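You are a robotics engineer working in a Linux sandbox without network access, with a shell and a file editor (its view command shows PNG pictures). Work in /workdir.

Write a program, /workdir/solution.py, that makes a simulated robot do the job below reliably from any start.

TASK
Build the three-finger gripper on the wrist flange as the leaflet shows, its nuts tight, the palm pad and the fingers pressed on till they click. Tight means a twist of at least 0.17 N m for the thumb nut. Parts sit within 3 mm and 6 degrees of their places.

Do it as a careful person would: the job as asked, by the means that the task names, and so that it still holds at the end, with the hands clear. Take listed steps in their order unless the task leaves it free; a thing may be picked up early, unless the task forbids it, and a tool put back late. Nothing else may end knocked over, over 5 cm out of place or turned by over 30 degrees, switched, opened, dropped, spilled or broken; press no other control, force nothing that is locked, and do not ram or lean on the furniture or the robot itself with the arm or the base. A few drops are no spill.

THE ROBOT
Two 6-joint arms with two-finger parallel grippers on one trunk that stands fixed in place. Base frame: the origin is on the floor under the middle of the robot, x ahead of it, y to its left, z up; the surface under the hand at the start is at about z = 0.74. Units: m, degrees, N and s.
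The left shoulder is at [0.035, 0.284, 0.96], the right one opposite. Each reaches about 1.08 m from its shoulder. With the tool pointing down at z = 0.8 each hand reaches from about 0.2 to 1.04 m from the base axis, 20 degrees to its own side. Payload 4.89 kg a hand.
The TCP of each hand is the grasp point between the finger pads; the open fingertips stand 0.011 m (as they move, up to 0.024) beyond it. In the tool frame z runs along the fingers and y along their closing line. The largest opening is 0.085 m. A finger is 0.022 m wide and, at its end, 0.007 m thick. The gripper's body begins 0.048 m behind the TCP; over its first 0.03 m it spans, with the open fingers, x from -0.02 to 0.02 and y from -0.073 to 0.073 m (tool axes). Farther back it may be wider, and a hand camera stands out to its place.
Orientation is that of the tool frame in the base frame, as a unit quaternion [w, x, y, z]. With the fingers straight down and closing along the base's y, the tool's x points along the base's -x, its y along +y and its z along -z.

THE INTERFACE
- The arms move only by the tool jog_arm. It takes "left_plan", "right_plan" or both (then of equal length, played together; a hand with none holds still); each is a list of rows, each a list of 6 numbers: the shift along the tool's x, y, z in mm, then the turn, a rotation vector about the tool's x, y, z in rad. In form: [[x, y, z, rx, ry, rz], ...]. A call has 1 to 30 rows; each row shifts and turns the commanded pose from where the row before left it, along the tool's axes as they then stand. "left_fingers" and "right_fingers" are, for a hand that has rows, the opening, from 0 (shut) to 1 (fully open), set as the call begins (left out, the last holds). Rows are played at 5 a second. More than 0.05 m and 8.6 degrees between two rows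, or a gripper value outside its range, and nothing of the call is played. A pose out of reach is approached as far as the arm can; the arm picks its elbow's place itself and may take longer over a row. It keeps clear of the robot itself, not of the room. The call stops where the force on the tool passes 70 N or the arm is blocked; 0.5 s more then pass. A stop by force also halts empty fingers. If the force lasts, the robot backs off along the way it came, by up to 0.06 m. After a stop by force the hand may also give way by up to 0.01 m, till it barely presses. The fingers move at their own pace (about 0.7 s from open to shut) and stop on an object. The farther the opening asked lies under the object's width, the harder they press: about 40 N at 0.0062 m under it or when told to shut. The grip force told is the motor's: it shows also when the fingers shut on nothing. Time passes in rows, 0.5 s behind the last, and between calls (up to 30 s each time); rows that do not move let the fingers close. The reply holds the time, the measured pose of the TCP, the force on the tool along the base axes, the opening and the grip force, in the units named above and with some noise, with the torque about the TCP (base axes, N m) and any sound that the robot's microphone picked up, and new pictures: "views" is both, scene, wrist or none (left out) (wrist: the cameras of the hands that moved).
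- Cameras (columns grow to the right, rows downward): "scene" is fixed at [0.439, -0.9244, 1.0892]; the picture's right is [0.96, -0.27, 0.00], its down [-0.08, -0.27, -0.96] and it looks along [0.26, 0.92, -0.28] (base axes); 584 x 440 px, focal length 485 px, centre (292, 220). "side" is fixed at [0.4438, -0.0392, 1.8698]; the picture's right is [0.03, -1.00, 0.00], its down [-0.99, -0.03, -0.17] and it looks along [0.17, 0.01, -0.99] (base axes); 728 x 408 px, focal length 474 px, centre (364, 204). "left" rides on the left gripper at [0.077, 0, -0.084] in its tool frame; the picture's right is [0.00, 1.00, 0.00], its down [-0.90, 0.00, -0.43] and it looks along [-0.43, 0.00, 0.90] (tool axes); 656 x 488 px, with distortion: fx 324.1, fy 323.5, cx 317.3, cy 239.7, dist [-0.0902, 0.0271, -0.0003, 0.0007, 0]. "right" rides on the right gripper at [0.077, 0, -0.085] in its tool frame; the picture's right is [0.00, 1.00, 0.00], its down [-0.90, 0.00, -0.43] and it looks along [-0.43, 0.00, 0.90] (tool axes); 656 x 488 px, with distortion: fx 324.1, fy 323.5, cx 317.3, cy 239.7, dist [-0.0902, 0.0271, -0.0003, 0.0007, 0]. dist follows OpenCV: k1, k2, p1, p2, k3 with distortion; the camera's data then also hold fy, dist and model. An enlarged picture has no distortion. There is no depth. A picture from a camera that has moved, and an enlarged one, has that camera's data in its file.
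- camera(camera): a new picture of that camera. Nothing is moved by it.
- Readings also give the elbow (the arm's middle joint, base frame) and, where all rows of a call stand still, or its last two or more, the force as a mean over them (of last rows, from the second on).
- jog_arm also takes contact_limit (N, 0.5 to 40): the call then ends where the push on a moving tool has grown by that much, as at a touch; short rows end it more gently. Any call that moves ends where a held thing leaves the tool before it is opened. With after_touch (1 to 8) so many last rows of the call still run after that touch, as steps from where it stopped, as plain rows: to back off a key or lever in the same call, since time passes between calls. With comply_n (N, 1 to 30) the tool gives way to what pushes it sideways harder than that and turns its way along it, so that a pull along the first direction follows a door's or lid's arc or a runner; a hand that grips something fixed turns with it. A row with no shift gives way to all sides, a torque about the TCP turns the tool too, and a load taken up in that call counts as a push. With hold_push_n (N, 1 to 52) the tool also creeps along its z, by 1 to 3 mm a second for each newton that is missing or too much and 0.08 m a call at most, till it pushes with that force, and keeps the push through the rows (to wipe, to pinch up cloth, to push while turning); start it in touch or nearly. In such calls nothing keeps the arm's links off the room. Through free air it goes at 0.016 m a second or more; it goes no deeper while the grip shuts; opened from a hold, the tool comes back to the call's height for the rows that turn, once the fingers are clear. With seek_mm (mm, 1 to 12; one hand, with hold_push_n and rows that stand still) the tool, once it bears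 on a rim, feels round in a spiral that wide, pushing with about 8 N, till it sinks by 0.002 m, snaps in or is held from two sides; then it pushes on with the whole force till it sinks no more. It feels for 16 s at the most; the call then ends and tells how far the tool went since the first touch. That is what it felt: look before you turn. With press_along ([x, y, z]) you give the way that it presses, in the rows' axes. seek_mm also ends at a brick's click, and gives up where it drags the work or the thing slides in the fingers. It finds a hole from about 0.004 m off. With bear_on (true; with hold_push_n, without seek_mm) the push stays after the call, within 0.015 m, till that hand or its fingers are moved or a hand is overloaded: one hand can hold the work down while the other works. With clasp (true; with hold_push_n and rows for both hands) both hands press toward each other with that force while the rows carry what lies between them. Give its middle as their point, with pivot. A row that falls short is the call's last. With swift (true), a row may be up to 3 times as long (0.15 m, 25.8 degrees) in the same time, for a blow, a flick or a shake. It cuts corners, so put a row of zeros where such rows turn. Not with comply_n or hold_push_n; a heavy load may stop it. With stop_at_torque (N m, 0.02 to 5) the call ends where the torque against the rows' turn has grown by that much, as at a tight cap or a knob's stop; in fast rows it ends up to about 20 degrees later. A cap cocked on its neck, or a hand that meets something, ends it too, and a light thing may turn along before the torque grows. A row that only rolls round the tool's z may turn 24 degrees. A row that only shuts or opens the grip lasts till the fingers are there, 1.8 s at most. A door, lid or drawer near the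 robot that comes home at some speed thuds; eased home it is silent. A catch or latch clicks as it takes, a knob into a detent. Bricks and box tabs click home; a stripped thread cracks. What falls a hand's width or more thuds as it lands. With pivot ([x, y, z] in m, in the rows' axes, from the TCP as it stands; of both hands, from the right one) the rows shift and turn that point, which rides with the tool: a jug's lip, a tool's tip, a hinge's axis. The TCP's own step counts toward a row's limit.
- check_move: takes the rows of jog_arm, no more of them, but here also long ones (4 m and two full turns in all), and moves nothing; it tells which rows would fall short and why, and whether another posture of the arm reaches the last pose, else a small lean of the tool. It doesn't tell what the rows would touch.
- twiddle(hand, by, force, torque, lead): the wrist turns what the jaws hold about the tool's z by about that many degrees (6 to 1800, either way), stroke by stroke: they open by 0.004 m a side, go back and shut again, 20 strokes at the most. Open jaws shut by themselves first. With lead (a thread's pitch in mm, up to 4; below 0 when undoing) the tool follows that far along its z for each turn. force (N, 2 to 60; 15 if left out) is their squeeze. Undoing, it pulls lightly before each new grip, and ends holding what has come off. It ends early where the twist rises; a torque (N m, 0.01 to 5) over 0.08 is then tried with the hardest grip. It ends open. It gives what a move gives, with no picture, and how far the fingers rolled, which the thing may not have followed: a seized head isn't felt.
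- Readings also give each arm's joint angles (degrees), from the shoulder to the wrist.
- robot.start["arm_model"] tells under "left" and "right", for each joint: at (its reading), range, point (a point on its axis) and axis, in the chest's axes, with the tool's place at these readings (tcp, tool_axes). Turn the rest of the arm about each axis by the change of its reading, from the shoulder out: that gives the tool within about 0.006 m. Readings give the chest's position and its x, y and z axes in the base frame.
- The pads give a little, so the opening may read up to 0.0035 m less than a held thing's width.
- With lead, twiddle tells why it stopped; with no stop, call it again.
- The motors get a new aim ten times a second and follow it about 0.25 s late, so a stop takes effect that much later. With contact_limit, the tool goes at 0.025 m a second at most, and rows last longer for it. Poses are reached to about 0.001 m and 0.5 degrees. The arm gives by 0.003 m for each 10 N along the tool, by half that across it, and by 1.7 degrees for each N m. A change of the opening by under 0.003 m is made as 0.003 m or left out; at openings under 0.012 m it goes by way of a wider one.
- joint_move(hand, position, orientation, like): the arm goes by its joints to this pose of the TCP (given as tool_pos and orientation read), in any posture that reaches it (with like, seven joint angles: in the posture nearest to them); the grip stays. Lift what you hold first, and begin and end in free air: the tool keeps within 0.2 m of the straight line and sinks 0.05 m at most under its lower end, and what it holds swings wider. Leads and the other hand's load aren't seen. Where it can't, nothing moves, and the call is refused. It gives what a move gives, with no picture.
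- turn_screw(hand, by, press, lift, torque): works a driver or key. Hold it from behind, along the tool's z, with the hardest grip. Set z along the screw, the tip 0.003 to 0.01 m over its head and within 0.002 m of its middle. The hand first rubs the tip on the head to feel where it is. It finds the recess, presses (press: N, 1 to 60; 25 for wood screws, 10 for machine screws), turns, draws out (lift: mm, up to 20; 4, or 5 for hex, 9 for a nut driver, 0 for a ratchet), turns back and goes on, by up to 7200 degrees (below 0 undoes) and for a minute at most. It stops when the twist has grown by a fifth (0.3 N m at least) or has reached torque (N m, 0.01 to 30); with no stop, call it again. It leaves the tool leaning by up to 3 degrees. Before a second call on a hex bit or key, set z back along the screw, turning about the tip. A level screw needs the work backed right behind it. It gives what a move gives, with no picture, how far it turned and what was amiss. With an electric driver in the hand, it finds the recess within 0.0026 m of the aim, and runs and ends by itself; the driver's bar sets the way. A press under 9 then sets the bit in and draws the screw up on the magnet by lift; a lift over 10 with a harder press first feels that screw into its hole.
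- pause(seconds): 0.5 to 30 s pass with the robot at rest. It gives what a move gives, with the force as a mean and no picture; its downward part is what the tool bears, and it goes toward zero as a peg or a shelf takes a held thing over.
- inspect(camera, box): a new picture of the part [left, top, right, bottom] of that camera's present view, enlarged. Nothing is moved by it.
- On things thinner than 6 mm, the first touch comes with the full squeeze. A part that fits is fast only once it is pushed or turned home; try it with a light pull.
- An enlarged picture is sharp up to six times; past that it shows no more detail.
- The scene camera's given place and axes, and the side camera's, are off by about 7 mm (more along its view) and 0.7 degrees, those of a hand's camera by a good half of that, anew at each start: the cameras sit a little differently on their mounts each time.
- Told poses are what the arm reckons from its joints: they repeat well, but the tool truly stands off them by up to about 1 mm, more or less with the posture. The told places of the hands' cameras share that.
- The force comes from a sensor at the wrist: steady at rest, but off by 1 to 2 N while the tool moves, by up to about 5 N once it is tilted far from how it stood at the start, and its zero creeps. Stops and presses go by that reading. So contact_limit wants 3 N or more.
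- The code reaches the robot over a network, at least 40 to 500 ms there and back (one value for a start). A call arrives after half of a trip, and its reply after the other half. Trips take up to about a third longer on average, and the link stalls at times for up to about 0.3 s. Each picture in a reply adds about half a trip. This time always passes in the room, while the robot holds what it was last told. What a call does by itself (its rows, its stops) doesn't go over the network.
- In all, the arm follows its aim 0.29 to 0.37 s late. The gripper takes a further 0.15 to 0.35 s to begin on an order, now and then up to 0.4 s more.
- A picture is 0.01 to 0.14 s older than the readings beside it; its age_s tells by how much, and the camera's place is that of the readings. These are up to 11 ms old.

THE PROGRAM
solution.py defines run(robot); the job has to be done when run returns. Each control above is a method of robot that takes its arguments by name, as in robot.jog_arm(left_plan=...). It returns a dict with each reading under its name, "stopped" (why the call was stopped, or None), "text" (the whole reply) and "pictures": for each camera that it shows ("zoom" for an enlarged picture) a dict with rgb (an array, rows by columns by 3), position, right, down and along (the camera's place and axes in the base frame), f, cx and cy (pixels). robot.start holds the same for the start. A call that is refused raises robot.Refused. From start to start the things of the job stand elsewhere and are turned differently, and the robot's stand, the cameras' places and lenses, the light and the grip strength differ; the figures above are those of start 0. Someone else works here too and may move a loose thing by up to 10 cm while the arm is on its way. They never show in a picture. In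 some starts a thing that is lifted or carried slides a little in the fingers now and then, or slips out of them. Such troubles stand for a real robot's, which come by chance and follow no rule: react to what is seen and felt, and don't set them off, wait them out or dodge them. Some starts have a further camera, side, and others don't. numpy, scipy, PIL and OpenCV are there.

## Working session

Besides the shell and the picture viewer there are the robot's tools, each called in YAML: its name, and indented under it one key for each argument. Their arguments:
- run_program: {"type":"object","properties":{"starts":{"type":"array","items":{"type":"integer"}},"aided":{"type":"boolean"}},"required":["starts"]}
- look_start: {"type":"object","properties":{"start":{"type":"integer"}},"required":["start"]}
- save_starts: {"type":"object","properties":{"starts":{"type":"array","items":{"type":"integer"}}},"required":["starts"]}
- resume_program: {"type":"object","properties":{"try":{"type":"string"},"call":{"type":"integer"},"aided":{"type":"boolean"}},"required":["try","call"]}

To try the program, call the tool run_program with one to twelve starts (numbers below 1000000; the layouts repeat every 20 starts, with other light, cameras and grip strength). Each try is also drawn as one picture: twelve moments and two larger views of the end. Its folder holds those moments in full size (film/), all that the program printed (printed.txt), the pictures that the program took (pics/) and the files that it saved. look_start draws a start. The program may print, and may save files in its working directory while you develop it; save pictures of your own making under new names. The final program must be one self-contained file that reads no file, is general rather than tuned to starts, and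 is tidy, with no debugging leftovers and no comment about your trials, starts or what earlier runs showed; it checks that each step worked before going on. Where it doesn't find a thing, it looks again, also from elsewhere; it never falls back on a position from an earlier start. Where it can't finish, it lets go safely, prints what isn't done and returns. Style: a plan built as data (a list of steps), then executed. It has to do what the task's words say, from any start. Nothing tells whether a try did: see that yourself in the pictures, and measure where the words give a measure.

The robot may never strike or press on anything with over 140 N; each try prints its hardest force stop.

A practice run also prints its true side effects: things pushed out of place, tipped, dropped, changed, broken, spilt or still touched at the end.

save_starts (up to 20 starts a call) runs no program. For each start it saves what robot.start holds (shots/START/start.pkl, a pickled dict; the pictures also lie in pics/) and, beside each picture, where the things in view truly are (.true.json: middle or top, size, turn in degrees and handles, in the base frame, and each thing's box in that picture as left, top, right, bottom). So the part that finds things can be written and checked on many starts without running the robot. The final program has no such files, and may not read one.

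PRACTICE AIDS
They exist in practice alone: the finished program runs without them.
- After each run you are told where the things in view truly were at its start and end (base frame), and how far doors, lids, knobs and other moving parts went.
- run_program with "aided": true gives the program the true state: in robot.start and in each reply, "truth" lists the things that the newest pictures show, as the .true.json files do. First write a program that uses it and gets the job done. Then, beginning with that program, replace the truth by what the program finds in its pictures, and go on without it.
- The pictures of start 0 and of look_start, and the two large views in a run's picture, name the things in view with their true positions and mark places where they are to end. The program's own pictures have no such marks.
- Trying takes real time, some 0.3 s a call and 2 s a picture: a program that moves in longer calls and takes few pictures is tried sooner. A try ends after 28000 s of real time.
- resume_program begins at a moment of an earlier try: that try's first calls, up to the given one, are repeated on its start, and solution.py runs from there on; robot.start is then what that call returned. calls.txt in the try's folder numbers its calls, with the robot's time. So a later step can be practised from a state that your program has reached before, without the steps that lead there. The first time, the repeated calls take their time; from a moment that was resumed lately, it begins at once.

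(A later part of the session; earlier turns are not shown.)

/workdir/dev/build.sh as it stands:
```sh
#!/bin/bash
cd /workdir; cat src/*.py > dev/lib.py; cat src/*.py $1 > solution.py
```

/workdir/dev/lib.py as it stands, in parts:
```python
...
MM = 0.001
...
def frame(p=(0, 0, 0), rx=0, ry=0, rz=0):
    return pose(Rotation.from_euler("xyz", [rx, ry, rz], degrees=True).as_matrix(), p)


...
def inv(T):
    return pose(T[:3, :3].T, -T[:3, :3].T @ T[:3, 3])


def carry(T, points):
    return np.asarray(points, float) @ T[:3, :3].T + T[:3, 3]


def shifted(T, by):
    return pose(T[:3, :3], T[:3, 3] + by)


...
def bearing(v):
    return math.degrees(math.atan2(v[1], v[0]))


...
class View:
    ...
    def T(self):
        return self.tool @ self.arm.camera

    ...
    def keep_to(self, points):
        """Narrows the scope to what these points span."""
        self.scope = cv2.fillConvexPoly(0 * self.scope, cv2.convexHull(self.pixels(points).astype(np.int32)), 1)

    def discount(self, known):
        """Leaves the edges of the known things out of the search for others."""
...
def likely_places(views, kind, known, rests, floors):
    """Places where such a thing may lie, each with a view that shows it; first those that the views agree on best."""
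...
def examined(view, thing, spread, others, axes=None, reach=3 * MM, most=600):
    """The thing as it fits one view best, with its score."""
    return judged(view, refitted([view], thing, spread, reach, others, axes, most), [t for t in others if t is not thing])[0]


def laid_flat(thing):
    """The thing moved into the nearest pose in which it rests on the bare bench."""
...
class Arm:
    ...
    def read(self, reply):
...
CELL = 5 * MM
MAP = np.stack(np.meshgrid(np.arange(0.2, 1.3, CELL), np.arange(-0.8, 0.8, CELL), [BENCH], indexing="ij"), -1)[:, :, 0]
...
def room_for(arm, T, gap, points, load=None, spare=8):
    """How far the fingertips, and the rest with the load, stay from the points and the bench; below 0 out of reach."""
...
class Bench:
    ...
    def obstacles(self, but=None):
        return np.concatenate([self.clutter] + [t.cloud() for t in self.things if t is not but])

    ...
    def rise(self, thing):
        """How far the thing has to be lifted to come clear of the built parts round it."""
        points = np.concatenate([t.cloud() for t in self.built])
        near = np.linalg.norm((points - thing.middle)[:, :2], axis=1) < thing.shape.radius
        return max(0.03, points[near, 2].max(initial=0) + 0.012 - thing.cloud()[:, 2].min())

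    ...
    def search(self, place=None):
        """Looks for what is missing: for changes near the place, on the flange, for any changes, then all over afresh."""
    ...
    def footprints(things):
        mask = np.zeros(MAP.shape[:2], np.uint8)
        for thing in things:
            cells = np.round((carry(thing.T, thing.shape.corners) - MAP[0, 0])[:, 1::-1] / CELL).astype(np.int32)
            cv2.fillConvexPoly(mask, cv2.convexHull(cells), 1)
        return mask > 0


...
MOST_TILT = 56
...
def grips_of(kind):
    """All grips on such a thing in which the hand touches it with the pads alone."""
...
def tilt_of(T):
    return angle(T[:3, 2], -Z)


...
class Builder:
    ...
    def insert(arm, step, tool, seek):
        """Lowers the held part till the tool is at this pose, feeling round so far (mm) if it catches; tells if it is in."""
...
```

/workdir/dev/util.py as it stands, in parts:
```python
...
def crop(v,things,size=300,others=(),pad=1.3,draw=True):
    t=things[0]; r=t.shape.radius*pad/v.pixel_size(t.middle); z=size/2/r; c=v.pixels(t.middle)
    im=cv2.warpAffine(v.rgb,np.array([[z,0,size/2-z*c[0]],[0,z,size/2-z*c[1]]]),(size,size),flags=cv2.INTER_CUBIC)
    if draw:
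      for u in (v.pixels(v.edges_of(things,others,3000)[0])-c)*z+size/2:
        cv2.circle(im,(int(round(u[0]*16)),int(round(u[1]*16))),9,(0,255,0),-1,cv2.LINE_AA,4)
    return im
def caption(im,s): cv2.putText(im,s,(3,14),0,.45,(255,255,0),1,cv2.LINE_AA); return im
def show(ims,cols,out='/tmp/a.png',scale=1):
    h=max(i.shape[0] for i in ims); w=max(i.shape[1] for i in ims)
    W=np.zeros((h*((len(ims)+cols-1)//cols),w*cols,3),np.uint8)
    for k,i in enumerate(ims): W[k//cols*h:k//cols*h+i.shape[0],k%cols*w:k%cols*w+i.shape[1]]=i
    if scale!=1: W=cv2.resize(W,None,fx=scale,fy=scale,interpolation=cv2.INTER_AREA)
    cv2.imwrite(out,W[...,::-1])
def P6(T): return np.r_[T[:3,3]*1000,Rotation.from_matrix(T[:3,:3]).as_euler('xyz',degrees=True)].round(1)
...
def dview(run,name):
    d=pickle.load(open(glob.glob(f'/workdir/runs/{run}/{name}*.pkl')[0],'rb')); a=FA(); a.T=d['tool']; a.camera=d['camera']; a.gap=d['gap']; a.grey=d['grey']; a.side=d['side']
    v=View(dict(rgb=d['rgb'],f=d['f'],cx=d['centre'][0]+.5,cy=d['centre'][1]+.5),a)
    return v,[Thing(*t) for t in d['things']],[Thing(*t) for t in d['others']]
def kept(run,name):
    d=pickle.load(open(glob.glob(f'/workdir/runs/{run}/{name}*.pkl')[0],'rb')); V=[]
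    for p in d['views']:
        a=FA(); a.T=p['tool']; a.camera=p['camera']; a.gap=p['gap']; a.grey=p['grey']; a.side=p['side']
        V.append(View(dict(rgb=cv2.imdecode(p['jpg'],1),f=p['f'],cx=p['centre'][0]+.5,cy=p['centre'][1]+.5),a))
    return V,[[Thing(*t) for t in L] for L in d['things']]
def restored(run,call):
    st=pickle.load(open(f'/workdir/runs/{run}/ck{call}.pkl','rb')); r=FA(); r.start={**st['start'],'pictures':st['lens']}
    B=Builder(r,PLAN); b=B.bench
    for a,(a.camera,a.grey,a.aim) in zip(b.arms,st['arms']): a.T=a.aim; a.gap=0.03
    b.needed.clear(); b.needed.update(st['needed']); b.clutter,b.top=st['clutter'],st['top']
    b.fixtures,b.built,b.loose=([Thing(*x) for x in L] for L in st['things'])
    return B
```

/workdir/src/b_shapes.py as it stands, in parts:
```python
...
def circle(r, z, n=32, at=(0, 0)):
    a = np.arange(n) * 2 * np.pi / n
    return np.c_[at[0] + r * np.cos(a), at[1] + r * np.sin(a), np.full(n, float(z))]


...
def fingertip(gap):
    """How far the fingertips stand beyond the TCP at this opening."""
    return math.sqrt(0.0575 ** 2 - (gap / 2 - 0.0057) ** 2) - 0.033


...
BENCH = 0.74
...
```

View /tmp/a.png

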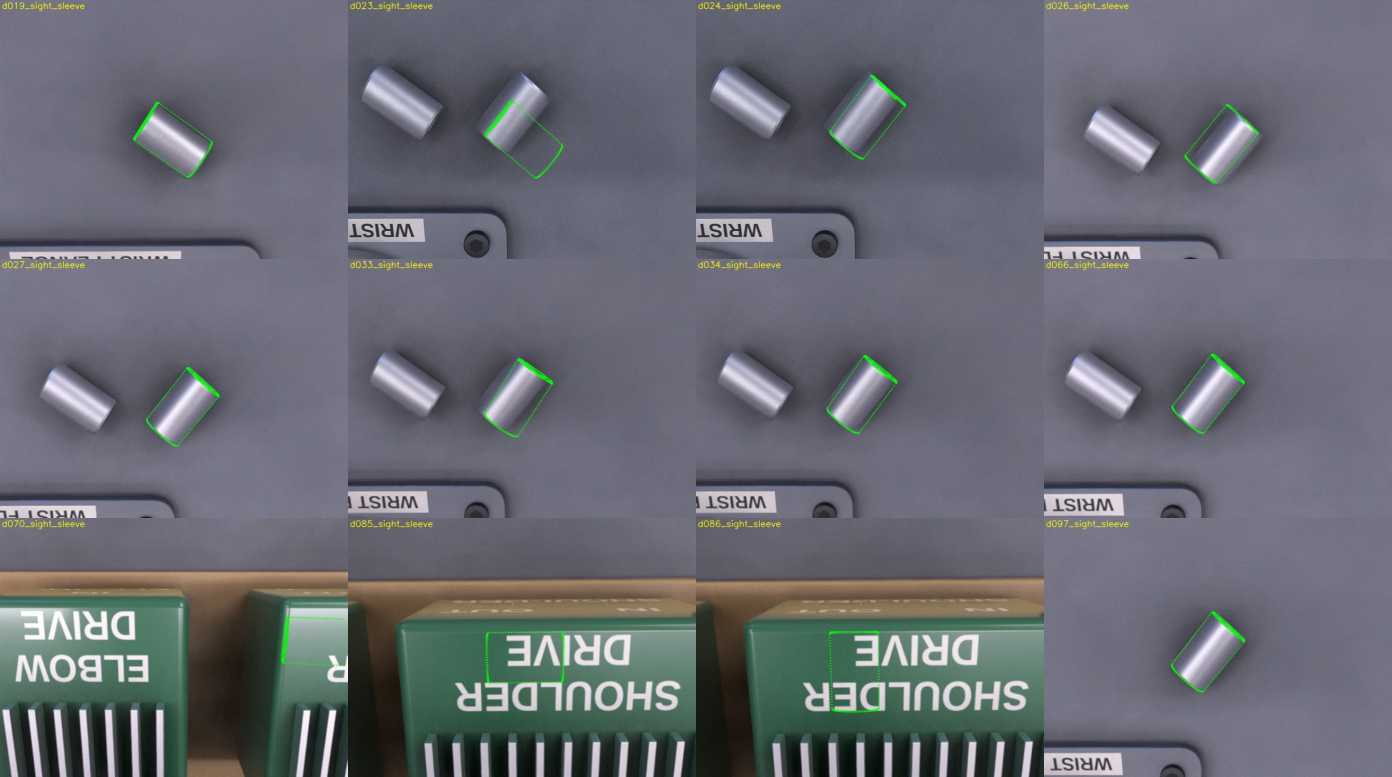

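```bash
cd /workdir; dev/build.sh dev/harness.py; export NOBUILD=1; cat > /tmp/t.py <<'E'
import sys; sys.path.insert(0,'/workdir/dev')
from util import *
import re
ims=[]
for k in (40,41,43,44,46,47,49,53,54,56):
    run=f'024_start{k}'
    c=min(int(re.findall(r'ck(\d+)',f)[0]) for f in glob.glob(f'runs/{run}/ck*.pkl'))
    b=restored(run,c).bench
    im=np.zeros((*b.top.shape,3),np.uint8); im[b.top]=90
    im[b.footprints(b.loose)]=(0,255,0); im[b.footprints(b.fixtures+b.built)]=(0,120,255)
    for p in b.clutter[np.argsort(b.clutter[:,2])]:
        i,j=np.round((p-MAP[0,0])[:2]/CELL).astype(int); im[i:i+2,j:j+2]=(255,int(255-(p[2]-BENCH)*2500),0)
    ims.append(caption(cv2.resize(im[::-1,::-1],None,fx=1.4,fy=1.4,interpolation=cv2.INTER_NEAREST),str(k)))
show(ims,3)
# survey confirm scores
import collections
S=collections.defaultdict(list)
for f in glob.glob('runs/02[0-4]*/log.txt'):
    L=open(f).read().split('\n')
    for i,l in enumerate(L):
        if 'builds=' in l: break
        m=re.search(r'sight (\w+) ([\d.]+) flat ([\d.]+)',l)
        if m: S[m[1]].append(max(float(m[2]),float(m[3])))
for k,v in S.items(): print(k,sorted(v)[:14],len(v))
E
python3 /tmp/t.py
```

```text
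nut [0.84, 0.87, 0.88, 0.88, 0.89, 0.9, 0.91, 0.95, 0.97, 0.97] 10
slider [0.74, 0.78, 0.78, 0.78, 0.78, 0.78, 0.79, 0.79, 0.79, 0.8, 0.8, 0.8, 0.8, 0.81] 36
sleeve [0.27, 0.37, 0.56, 0.83, 0.84, 0.85, 0.86, 0.86, 0.86, 0.86, 0.87, 0.87, 0.87, 0.88] 23
finger [0.72, 0.72, 0.72, 0.73, 0.74, 0.74, 0.75, 0.76, 0.76, 0.76, 0.76, 0.77, 0.77, 0.77] 48
pad [0.91, 0.93, 0.94, 0.94, 0.94, 0.94, 0.94, 0.95, 0.96] 9
guide [0.67, 0.69, 0.73, 0.75, 0.75, 0.76, 0.76, 0.76, 0.76, 0.77, 0.78, 0.78, 0.78] 13
servo [0.91, 0.93] 2
```

View /tmp/a.png

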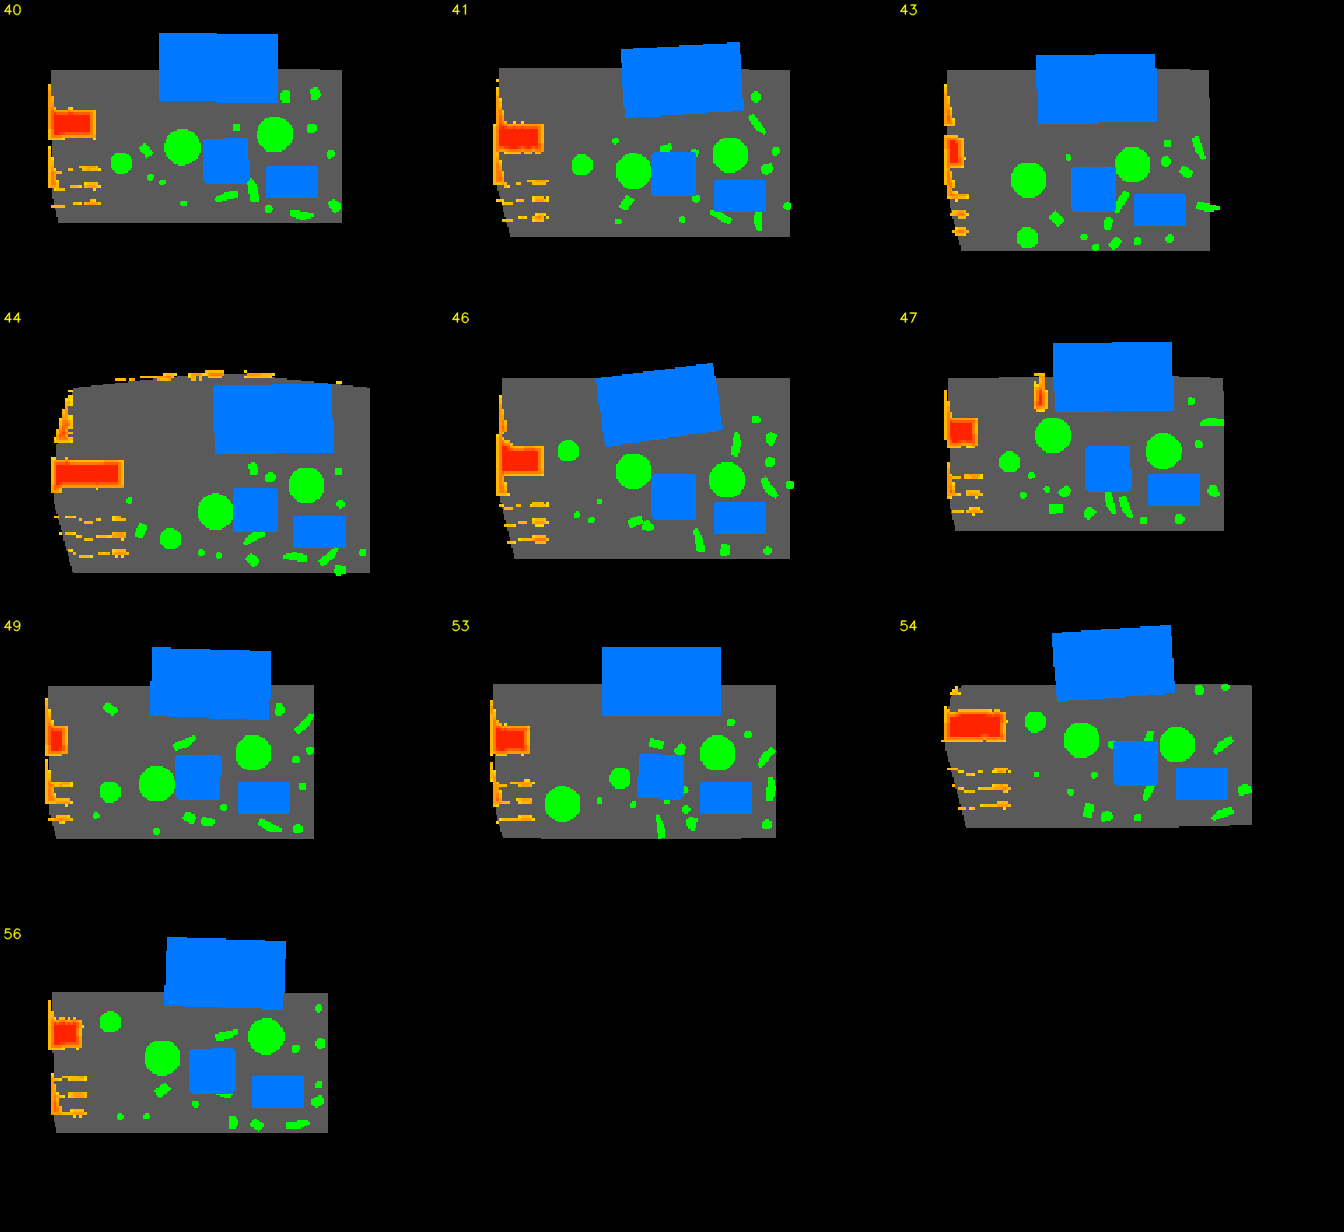

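```bash
cd /workdir; for r in 43 47 54; do echo == $r; L=$(grep -n INJECT runs/024_start$r/log.txt | tail -1 | cut -d: -f1); sed -n "$((L-3)),\$p" runs/024_start$r/log.txt | grep -v kept | cut -c1-180 | head -24;  ls runs/024_start$r | grep '^d.*jpg' | tail -4 | tr '\n' ' '; done
```

```text
== 43
[129] sleeve: left builds=True tilt 0/0 w 18 at [0.538 0.097 0.754] up 1.0 t 299.8
[131]    sight sleeve 0.87 flat 0.87 moved -0.2 -0.1 0.0 -0.0 -0.0 4.7 free-flat -0.2 0.0 0.7 -0.0 -0.3 -0.3
[136]    at grasp 0.1 -0.1 0.5 -0.0 -0.3 0.5 gap 0.018 [ 0.36 -0.07  0.57] 39.4
[138]    INJECT sleeve row 9 of 13 [0.621 0.061 0.884]
[140] sleeve: it slipped out of the jaws
[140]    searching {'sleeve': 1} search_flange [0.6495 0.0502 0.8812] cpu 97
[147]    found sleeve [([0.626, 0.058, 0.774], 0.72)]
[149]    sight sleeve 0.91 flat 0.51 moved 1.5 -2.5 0.5 -5.3 -2.4 3.2 free-flat -0.8 -0.4 20.7 -0.3 -0.1 -6.6
[149] sleeve: left builds=True tilt 3/0 w 18 at [0.417 0.084 0.752] up 1.0 t 365.2
[151]    sight sleeve 0.89 flat 0.88 moved 0.6 1.2 1.7 3.0 -0.8 3.3 free-flat -0.1 0.1 0.4 -0.2 -0.2 -0.4
[156]    at grasp 0.4 -0.7 -0.6 -0.1 -0.1 -0.2 gap 0.0 [ 0.22 -0.53  0.81] 33.2
[159] sleeve: the jaws did not close on it
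[159] sleeve: left builds=True tilt 0/0 w 18 at [0.417 0.085 0.754] up 1.0 t 389.7
[161]    sight sleeve 0.00 flat 0.00 moved -0.1 1.1 -0.0 0.0 0.0 -0.3 free-flat 0.7 0.0 -0.1 0.1 -1.4 0.0
[161]    sight sleeve 0.00 flat 0.01 moved 11.6 -50.1 9.0 28.6 111.1 111.1 free-flat 0.2 0.0 2.5 -0.0 -0.7 -0.0
[161] sleeve: it is no longer where it was
[161]    searching {'sleeve': 1} search_changes [0.41705277 0.08499123 0.75405506] cpu 141
[169]    found sleeve [([0.48, 0.076, 0.753], 0.74), ([0.316, 0.104, 0.756], 0.48), ([0.316, -0.069, 0.753], 0.45)]
[172]    sight sleeve 0.85 flat 0.80 moved 0.5 -0.2 1.2 0.1 -0.9 23.2 free-flat 0.4 -0.2 -3.6 0.4 0.3 -10.7
[172] sleeve: right builds=True tilt 0/0 w 18 at [0.48  0.076 0.754] up 1.0 t 433.6
[174]    sight sleeve 0.87 flat 0.87 moved -0.3 -0.3 -0.0 0.0 -0.0 2.1 free-flat 0.2 0.3 -0.5 0.2 -0.2 -0.1
[179]    at grasp 0.4 0.4 -0.1 -0.1 0.2 0.2 gap 0.0177 [0.29 0.21 0.88] 40.1
[182]    load 0.91 0.91 -0.5 -0.1 0.4 -0.1 -0.9 -0.1  0.0177
[183]    stack 0.76 [-0.31  0.2  -0.7 ]
d041_sight_sleeve.jpg d042_sight_sleeve.jpg d043_sight_sleeve.jpg d044_sight_sleeve.jpg == 47
[162] guide: left builds=True tilt 0/0 w 32 at [0.845 0.237 0.752] up 1.0 t 328.3
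[164]    sight guide 0.84 flat 0.81 moved -0.4 -0.1 0.0 0.0 0.0 -0.1 free-flat 0.3 0.0 0.5 0.1 -0.0 0.0
[169]    at grasp 0.1 -0.5 -0.1 -0.1 0.2 0.1 gap 0.032 [-0.05 -0.43  0.51] 37.6
[171]    INJECT guide row 11 of 16 [0.733 0.13  0.879]
[173] guide: it slipped out of the jaws
[173]    searching {'guide': 1} search_flange [0.7013 0.0832 0.8785] cpu 79
[180]    found guide []
[180]    searching {'guide': 1} search_changes [0.7013 0.0832 0.8785] cpu 155
[188]    found guide []
[188]    searching {'guide': 1} search_changes [0.7013 0.0832 0.8785] cpu 156
[215]    doubts finger [0.565 0.41  0.78 ] 0.15793439921969485
[217]    sight finger 0.27 flat 0.17 moved -4.6 -5.3 0.1 -3.7 1.0 -4.6 free-flat -0.2 -2.7 0.1 -3.7 0.8 -0.3
[217]    sight finger 0.83 flat 0.82 moved -10.1 -7.2 -0.0 -0.0 0.0 10.9 free-flat -0.1 -0.2 -1.4 0.1 -0.0 -0.0
[217]    found guide []
[217]    searching {'guide': 1} search_bench [0.7013 0.0832 0.8785] cpu 161
[243]    found guide [([0.729, 0.075, 0.811], 0.32)]
[247]    sight guide 0.26 flat 0.14 moved -0.2 1.8 0.5 0.1 0.8 -3.8 free-flat 9.7 0.8 78.0 17.5 -124.0 0.0
[247]    sight guide 0.18 flat 0.23 moved -66.5 11.1 43.3 -99.7 89.1 -47.2 free-flat 0.1 -0.5 17.7 -2.6 -0.8 -0.4
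[247]    searching {'guide': 1} search_bench [0.7013 0.0832 0.8785] cpu 185
[274]    found guide []
[274] Stopped: a guide is nowhere to be seen. Not built in: guide, cam, slider, slider, slider, cover, nut, nut, nut, pad, finger, finger, finger.
[276] real 1186 s cpu 223 rss 362
d031_sight_finger.jpg d032_sight_finger.jpg d035_sight_guide.jpg d036_sight_guide.jpg == 54
[485] finger: right builds=False tilt 47/45 w 21 at [ 0.641 -0.14   0.75 ] up -0.03 t 1324.1
[489]    sight finger 0.87 flat 0.87 moved -0.1 -0.0 0.4 0.0 0.1 0.0 free-flat -0.1 1.3 -0.4 0.2 0.2 -0.1
[494]    at grasp -0.1 -0.4 0.7 -0.2 -0.0 0.2 gap 0.0201 [-0.77 -0.4   0.63] 24.2
[496]    INJECT finger row 11 of 21 [ 0.611 -0.02   0.812]
[498] nut: it slipped out of the jaws
[498]    searching {'finger': 1} search_changes [0.6033 0.014  0.8117] cpu 339
[506]    found finger [([0.665, -0.015, 0.752], 0.6)]
[508]    sight finger 0.79 flat 0.75 moved -0.6 0.4 -0.2 0.7 0.8 -0.6 free-flat -0.5 -0.1 -0.0 -0.1 -0.0 1.0
[508] finger: left builds=False tilt 4/4 w 18 at [ 0.665 -0.015  0.752] up 0.07 t 1417.0
[510]    sight finger 0.87 flat 0.87 moved 0.0 0.0 0.4 -0.3 0.0 0.0 free-flat 0.1 -0.0 0.0 0.0 0.2 -0.1
[515]    at grasp 0.3 0.3 0.2 0.4 -0.1 0.0 gap 0.018 [ 1.46 -1.3   0.56] 24.0
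[518]    load 0.87 0.87 -0.6 0.0 0.2 -0.3 -0.1 -0.0  0.018
[520]    down 0.6 -0.1 0.1 0.5 -0.1 0.2 [ 1.3 -0.9  0.4]
[525]    sight nut 0.75 flat 0.81 moved -0.4 0.1 -0.2 0.1 -3.4 -0.9 free-flat 0.5 -0.2 0.2 -0.9 0.4 0.3
[525] nut: there is no way to take it
[527]    sight nut 0.81 flat 0.82 moved 1.2 -0.1 0.2 0.0 -1.4 -0.7 free-flat -0.0 -0.1 0.0 -0.6 0.2 0.1
[527] nut: there is no way to take it
[529]    sight nut 0.83 flat 0.78 moved -0.4 -0.1 -0.1 -0.6 0.5 -0.1 free-flat 0.2 -0.2 0.1 -0.6 0.1 0.1
[529] nut: there is no way to take it
[531]    sight nut 0.80 flat 0.79 moved 0.2 0.1 0.0 0.6 -0.4 -0.5 free-flat -0.1 -0.1 0.0 -0.3 0.4 0.2
[531] nut: there is no way to take it
[533]    sight nut 0.80 flat 0.80 moved -0.1 0.0 -0.0 -0.0 0.2 -0.0 free-flat 0.0 -0.1 0.0 -0.3 0.1 0.0
[533] nut: there is no way to take it
[535]    sight nut 0.78 flat 0.81 moved -0.4 0.0 -0.0 -0.0 0.7 -0.0 free-flat 0.2 -0.3 0.1 -1.3 -0.0 0.0
d100_sight_nut.jpg d101_sight_nut.jpg d102_sight_nut.jpg d103_sight_nut.jpg 
```

```bash
cd /workdir; export NOBUILD=1; cat > /tmp/t.py <<'E'
import sys; sys.path.insert(0,'/workdir/dev')
from util import *
ims=[cv2.imread(glob.glob(f'runs/{r}/{n}*.jpg')[0])[...,::-1] for r,n in (('024_start43','d044'),('024_start54','d103'),('024_start47','d035'))]
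f=sorted(glob.glob('runs/024_start47/s*_guide.pkl')); print(f)
V,L=kept('024_start47',os.path.basename(f[0])[:4])
show(ims+[v.rgb for v in V],3,scale=.7)
E
python3 /tmp/t.py
```

```text
['runs/024_start47/s029_guide.pkl', 'runs/024_start47/s030_guide.pkl', 'runs/024_start47/s033_guide.pkl', 'runs/024_start47/s034_guide.pkl', 'runs/024_start47/s037_guide.pkl']
```

View /tmp/a.png

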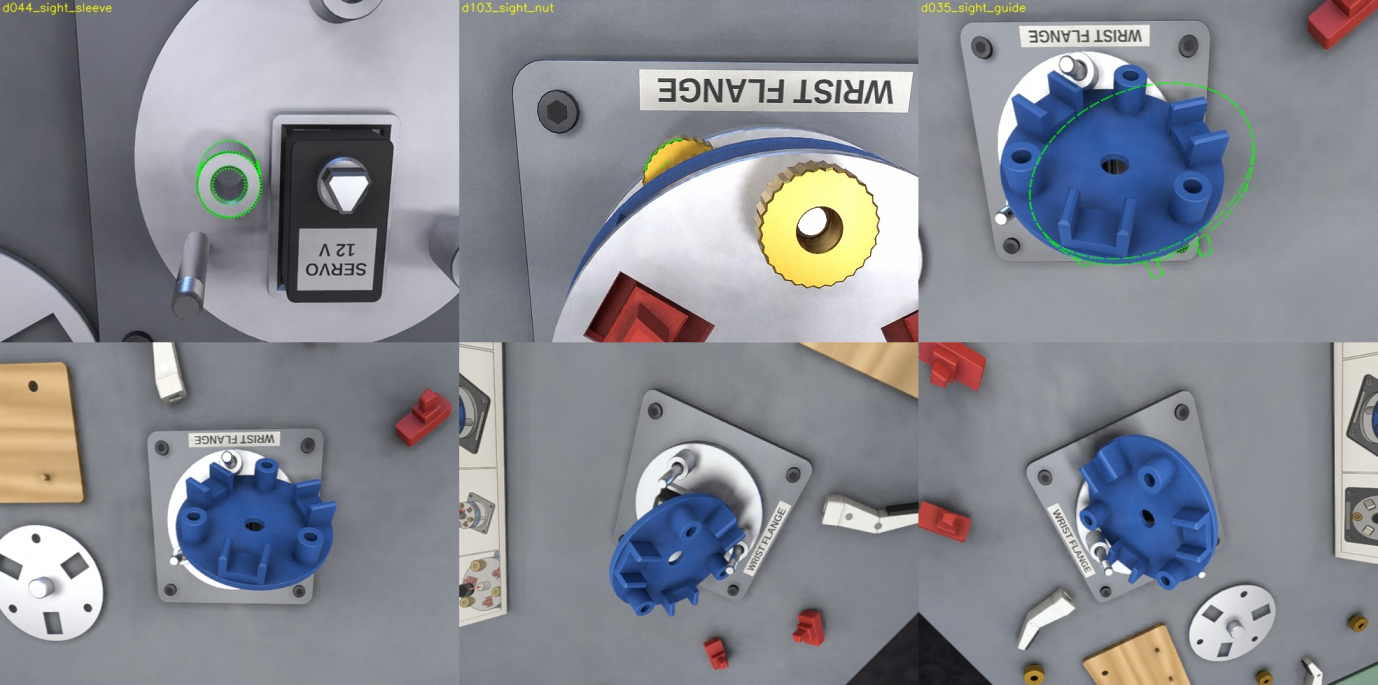

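```bash
cd /workdir; export NOBUILD=1; cat > /tmp/t.py <<'E'
import sys; sys.path.insert(0,'/workdir/dev')
from util import *
import re
cks=sorted(int(re.findall(r'ck(\d+)',f)[0]) for f in glob.glob('runs/024_start43/ck*.pkl'))
B=restored('024_start43',cks[-1]); b=B.bench
v,th,oth=dview('024_start43','d044'); t=th[0]
b.loose=[x for x in b.loose if x.kind!='sleeve']+[t]
print('rel',P6(inv(b.built[0].T)@t.T), 'rise',b.rise(t))
pts=b.obstacles(but=t); res=[]
for g in grips_of('sleeve'):
    tool=t.T@g.T
    if tilt_of(tool)<MOST_TILT:
        for arm in b.arms[:1]:
            at=tool@frame((fingertip(g.width)-fingertip(g.width+.006))*Z)
            r=[room_for(arm,shifted(at,w),g.width+.006,pts) for w in (0*Z,-.03*tool[:3,2],.03*Z)]
            if r[0][0]>-1: res.append((min(r[0][0],r[0][1]/2),round(tilt_of(tool)),round(bearing(tool[:3,1])),round(bearing(-tool[:3,2])),g.cost,np.round(np.array(r)*1e3,1).tolist()))
for r in sorted(res,key=lambda r:-r[0])[:14]: print(r)
E
python3 /tmp/t.py; cat > /tmp/t2.py <<'E'
import sys; sys.path.insert(0,'/workdir/dev')
from util import *
V,L=kept('024_start47','s029'); known=sum(L,[]); fl=L[1][0]
for v in V: v.keep_to(carry(fl.T, np.r_[circle(130, 0), circle(100, 110)] * MM))
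P=likely_places(V,'guide',known,[0],BENCH + np.arange(0, 0.09, 0.014))
for p,v in P: print(p.round(3),V.index(v))
E
python3 /tmp/t2.py
```

```text
rel [  1.6 -31.6  20.6  -0.2   0.1 153.4] rise 0.03
(np.float64(0.0), 45, -117, -27, 0.0, [[0.0, 0.0], [6.9, 7.0], [7.0, 4.0]])
(np.float64(0.0), 45, -117, -27, 0.375, [[0.0, 1.2], [6.9, 7.3], [7.0, 5.0]])
(np.float64(0.0), 45, -117, -27, 1.5, [[0.0, 3.7], [6.9, 8.0], [7.0, 6.5]])
(np.float64(0.0), 30, -117, -27, 0.0, [[0.0, 1.6], [6.9, 6.9], [5.8, 4.9]])
(np.float64(0.0), 30, -117, -27, 0.375, [[0.0, 3.9], [6.9, 6.9], [7.2, 6.6]])
(np.float64(0.0), 30, -117, -27, 1.5, [[0.0, 3.9], [6.9, 7.0], [7.2, 7.0]])
(np.float64(0.0), 15, -117, -27, 0.0, [[0.0, 1.1], [7.0, 6.9], [3.7, 7.8]])
(np.float64(0.0), 15, -117, -27, 0.375, [[0.0, 2.4], [7.0, 6.9], [5.8, 8.8]])
(np.float64(0.0), 15, -117, -27, 1.5, [[0.0, 3.9], [7.0, 7.2], [8.1, 8.9]])
(np.float64(0.0), 0, -117, -147, 0.0, [[0.0, 0.0], [3.5, 11.7], [3.5, 11.7]])
(np.float64(0.0), 0, -117, -147, 0.375, [[0.0, 0.0], [4.0, 12.3], [4.0, 12.3]])
(np.float64(0.0), 0, -117, -147, 1.5, [[0.0, 1.4], [5.6, 13.4], [5.6, 13.4]])
(np.float64(0.0), 15, -117, 154, 0.0, [[0.0, 0.0], [0.0, 20.0], [1.7, 16.4]])
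(np.float64(0.0), 15, -117, 154, 0.375, [[0.0, 0.0], [1.5, 20.0], [4.1, 17.8]])
[0.68 0.04 0.82] 0
[ 0.77 -0.03  0.75] 2
[0.68 0.05 0.82] 2
[0.69 0.09 0.81] 1
[ 0.72 -0.01  0.81] 0
[0.69 0.1  0.78] 0
[ 0.72 -0.    0.81] 2
[0.71 0.07 0.8 ] 2
[0.71 0.12 0.78] 2
[0.77 0.04 0.81] 1
[0.75 0.01 0.78] 1
```

```bash
cd /workdir; grep -n "nut" runs/024_start41/log.txt | grep -n "" | head -5 >/dev/null; awk '/^\[(4[4-9][0-9]|5[0-5][0-9])\]/' runs/024_start41/log.txt | grep -v "kept\|stack\|twidd" | cut -c1-165 | head -60; grep -h -A2 "nut: .*up -[01]\.[09]" runs/02[0-4]*/log.txt | grep "at grasp\|builds" | cut -c1-130 | head -60
```

```text
[441]    lowered [ 0.31 -0.43  7.76] 0.2 [ 0.3 -1.4  0.5] stopped in row 4 (right hand): the force on the tool changed by as much as was asked; the commanded pose no
[442]    pushed [ 0.21 -0.43  7.66] 0.2 [-1.55 -3.15  9.01] 
[449]    built 0.81 0.3 -0.2 0.1 -0.0 0.0 -0.1 high 0.82 0.4 0.2 1.1 0.0 0.6 0.1 True
[449] nut: right builds=False tilt 45/45 w 23 at [ 0.742 -0.248  0.749] up -1.0 t 1191.7
[451]    sight nut 0.81 flat 0.77 moved 0.1 3.4 -1.3 -0.8 -0.1 2.1 free-flat -0.0 3.8 -1.3 -0.8 -0.0 -0.7
[456]    at grasp 0.1 -0.4 -0.5 -0.0 -0.0 0.1 gap 0.0 [-2.57 -0.59 -2.28] 18.7
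[459] nut: the jaws did not close on it
[459] nut: right builds=False tilt 44/45 w 23 at [ 0.741 -0.252  0.75 ] up -1.0 t 1212.1
[461]    sight nut 0.18 flat 0.19 moved 0.5 -4.4 1.2 0.8 0.1 1.3 free-flat 0.0 1.0 -1.8 2.1 -0.2 0.1
[461]    sight nut 0.86 flat 0.75 moved 0.4 -15.6 -2.7 -1.0 -0.2 -15.3 free-flat -0.3 1.2 -3.7 -1.7 -0.6 2.1
[461] nut: right builds=False tilt 43/45 w 23 at [ 0.745 -0.237  0.753] up -1.0 t 1219.6
[463]    sight nut 0.86 flat 0.80 moved -0.2 -0.5 0.2 0.3 0.3 -2.1 free-flat -0.0 1.0 -3.5 -1.5 0.1 1.7
[468]    at grasp 0.3 0.1 -0.0 -0.0 0.1 0.4 gap 0.0 [-1.94 -0.43 -2.19] 18.9
[471] nut: the jaws did not close on it
[471] nut: right builds=False tilt 44/45 w 23 at [ 0.745 -0.236  0.752] up -1.0 t 1235.8
[473]    sight nut 0.83 flat 0.78 moved 1.0 -17.8 1.5 0.4 -0.3 -6.0 free-flat -0.8 4.6 -1.5 -1.0 -0.2 0.4
[473] nut: right builds=False tilt 44/45 w 23 at [ 0.751 -0.219  0.751] up -1.0 t 1243.5
[475]    sight nut 0.85 flat 0.76 moved 0.1 -1.0 0.1 0.0 -0.1 1.1 free-flat 0.0 4.1 -1.4 -1.0 -0.2 -2.2
[480]    at grasp -0.2 0.5 -0.4 -0.0 -0.1 0.0 gap 0.0 [-2.24 -0.96 -1.27] 13.3
[483] nut: the jaws did not close on it
[483] nut: right builds=False tilt 44/45 w 23 at [ 0.751 -0.218  0.75 ] up -1.0 t 1261.1
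[485]    sight nut 0.21 flat 0.20 moved 1.7 -4.4 1.4 1.0 0.2 0.3 free-flat -0.4 1.2 -2.4 3.4 1.9 1.4
[485]    sight nut 0.87 flat 0.81 moved 0.6 -15.6 -2.1 -0.2 0.3 -16.9 free-flat -0.3 1.1 -3.2 -1.2 -0.2 -0.8
[485] nut: right builds=False tilt 44/45 w 23 at [ 0.756 -0.204  0.752] up -1.0 t 1269.6
[487]    sight nut 0.86 flat 0.82 moved -0.1 -0.2 0.1 -0.4 0.2 -1.1 free-flat 0.0 0.8 -3.1 -1.6 0.3 -0.4
[492]    at grasp 0.3 0.1 -1.4 -0.4 -0.1 0.0 gap 0.0 [-2.11 -0.86  0.22] 12.8
[495] nut: the jaws did not close on it
[495] nut: right builds=False tilt 43/45 w 23 at [ 0.756 -0.203  0.752] up -1.0 t 1286.7
[497]    sight nut 0.83 flat 0.77 moved 1.8 -10.7 1.5 0.6 -0.3 -3.3 free-flat -0.4 3.8 -1.3 -1.0 -0.1 0.1
[497] nut: right builds=False tilt 44/45 w 23 at [ 0.761 -0.193  0.75 ] up -1.0 t 1297.5
[499]    sight nut 0.82 flat 0.77 moved 0.2 -0.6 -0.1 0.2 -0.0 1.4 free-flat 0.0 4.0 -1.4 -0.9 -0.0 -1.7
[504]    at grasp -0.8 -0.4 -0.1 0.2 -0.1 0.0 gap 0.0 [-1.95 -0.36 -1.87] 18.9
[507] nut: the jaws did not close on it
[507] nut: right builds=False tilt 44/45 w 23 at [ 0.761 -0.193  0.75 ] up -1.0 t 1315.7
[509]    sight nut 0.58 flat 0.76 moved -1.2 -19.7 1.1 0.9 0.1 -7.0 free-flat -1.0 5.5 -1.1 -9.3 -0.8 1.8
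[509] nut: right builds=False tilt 45/45 w 23 at [ 0.765 -0.174  0.749] up -1.0 t 1322.1
[511]    sight nut 0.81 flat 0.78 moved -0.1 3.9 -1.1 -0.8 -0.1 1.8 free-flat -0.0 3.4 -1.1 -0.8 -0.1 -1.4
[516]    at grasp -0.3 0.5 0.6 -0.3 -0.1 -0.1 gap 0.023 [-2.05 -0.79 -1.16] 22.6
[519]    load 0.80 0.80 -0.7 0.1 1.9 0.1 0.1 -0.4  0.023
[521]    down 1.3 0.7 -1.6 -0.0 0.2 0.1 [ 1.1 -0.8 -0.2]
[524] nut: right builds=False tilt 45/45 w 23 at [ 0.74  -0.25   0.752] up 0.0 t 1351.2
[526]    sight nut 0.79 flat 0.71 moved -3.0 1.3 1.1 1.0 0.2 -2.1 free-flat -0.4 1.2 2.7 0.9 1.1 -0.0
[531]    at grasp 0.2 0.2 0.2 -0.1 0.1 0.4 gap 0.0242 [-2.68 -0.84 -1.57] 22.6
[534]    load 0.89 0.94 -0.5 -0.0 2.8 -0.0 7.8 -0.1 SLID 0.0242
[536]    down -0.2 -0.3 0.0 -0.1 0.0 -0.1 [-1.9 -0.2 -2.7]
[539] nut: right builds=True tilt 0/0 w 23 at [ 0.74  -0.23   0.749] up 1.0 t 1379.0
[541]    sight nut 0.82 flat 0.80 moved 0.0 2.2 0.0 -0.0 -0.0 -4.9 free-flat 0.2 -0.1 0.0 -0.3 -0.7 1.2
[546]    at grasp -0.4 -0.5 0.2 -0.0 -0.2 -0.5 gap 0.0242 [ 0.37 -0.28 -0.45] 23.2
[549]    load 0.73 0.73 -0.4 -0.0 0.2 -0.0 0.8 0.2  0.0242
[552]    lowered [ 0.34 -0.12  7.88] 0.1 [ 0.3 -0.3  0.4] stopped in row 4 (right hand): the force on the tool changed by as much as was asked; the commanded pose no
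[553]    pushed [ 0.34 -0.12  7.48] 0.2 [-1.57 -1.67  9.11] 
[449] nut: right builds=False tilt 45/45 w 23 at [ 0.742 -0.248  0.749] up -1.0 t 1191.7
[456]    at grasp 0.1 -0.4 -0.5 -0.0 -0.0 0.1 gap 0.0 [-2.57 -0.59 -2.28] 18.7
[459] nut: right builds=False tilt 44/45 w 23 at [ 0.741 -0.252  0.75 ] up -1.0 t 1212.1
[461] nut: right builds=False tilt 43/45 w 23 at [ 0.745 -0.237  0.753] up -1.0 t 1219.6
[468]    at grasp 0.3 0.1 -0.0 -0.0 0.1 0.4 gap 0.0 [-1.94 -0.43 -2.19] 18.9
[471] nut: right builds=False tilt 44/45 w 23 at [ 0.745 -0.236  0.752] up -1.0 t 1235.8
[473] nut: right builds=False tilt 44/45 w 23 at [ 0.751 -0.219  0.751] up -1.0 t 1243.5
[480]    at grasp -0.2 0.5 -0.4 -0.0 -0.1 0.0 gap 0.0 [-2.24 -0.96 -1.27] 13.3
[483] nut: right builds=False tilt 44/45 w 23 at [ 0.751 -0.218  0.75 ] up -1.0 t 1261.1
[485] nut: right builds=False tilt 44/45 w 23 at [ 0.756 -0.204  0.752] up -1.0 t 1269.6
[492]    at grasp 0.3 0.1 -1.4 -0.4 -0.1 0.0 gap 0.0 [-2.11 -0.86  0.22] 12.8
[495] nut: right builds=False tilt 43/45 w 23 at [ 0.756 -0.203  0.752] up -1.0 t 1286.7
[497] nut: right builds=False tilt 44/45 w 23 at [ 0.761 -0.193  0.75 ] up -1.0 t 1297.5
[504]    at grasp -0.8 -0.4 -0.1 0.2 -0.1 0.0 gap 0.0 [-1.95 -0.36 -1.87] 18.9
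[507] nut: right builds=False tilt 44/45 w 23 at [ 0.761 -0.193  0.75 ] up -1.0 t 1315.7
[509] nut: right builds=False tilt 45/45 w 23 at [ 0.765 -0.174  0.749] up -1.0 t 1322.1
[516]    at grasp -0.3 0.5 0.6 -0.3 -0.1 -0.1 gap 0.023 [-2.05 -0.79 -1.16] 22.6
[778] nut: right builds=False tilt 45/45 w 23 at [ 0.985 -0.353  0.752] up -0.0 t 2087.3
[785]    at grasp 0.4 -0.1 -0.1 0.2 -0.2 -0.1 gap 0.0236 [ 0.59 -1.4  -0.7 ] 31.2
```

```bash
cd /workdir; export NOBUILD=1; ls runs/024_start41 | grep 'sight_nut.jpg' | tr '\n' ' '; cat > /tmp/t.py <<'E'
import sys; sys.path.insert(0,'/workdir/dev')
from util import *
ims=[]
F=sorted(glob.glob('runs/024_start41/d*sight_nut.pkl'))
for f in F:
    v,th,oth=dview('024_start41',os.path.basename(f)[:4]); t=th[0]
    if t.T[2,2]<0.5 and len(ims)<9 and tilt_of(v.tool)>30 and int(os.path.basename(f)[1:4])%3==0:
        v.discount(oth); flat=examined(v, laid_flat(t), (4, 4, 0.05, 0.03, 0.03, 6), oth, reach=1.5 * MM)
        ims+=[caption(crop(v,[t],440,draw=False,pad=1.1),os.path.basename(f)),crop(v,[t],440,pad=1.1),crop(v,[flat],440,pad=1.1)]
show(ims,3)
E
python3 /tmp/t.py
```

```text
d066_sight_nut.jpg d068_sight_nut.jpg d069_sight_nut.jpg d071_sight_nut.jpg d076_sight_nut.jpg d078_sight_nut.jpg d079_sight_nut.jpg d080_sight_nut.jpg d085_sight_nut.jpg d086_sight_nut.jpg d087_sight_nut.jpg d088_sight_nut.jpg d089_sight_nut.jpg d090_sight_nut.jpg d091_sight_nut.jpg d092_sight_nut.jpg d093_sight_nut.jpg d094_sight_nut.jpg d095_sight_nut.jpg d096_sight_nut.jpg d097_sight_nut.jpg d099_sight_nut.jpg d101_sight_nut.jpg 
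```

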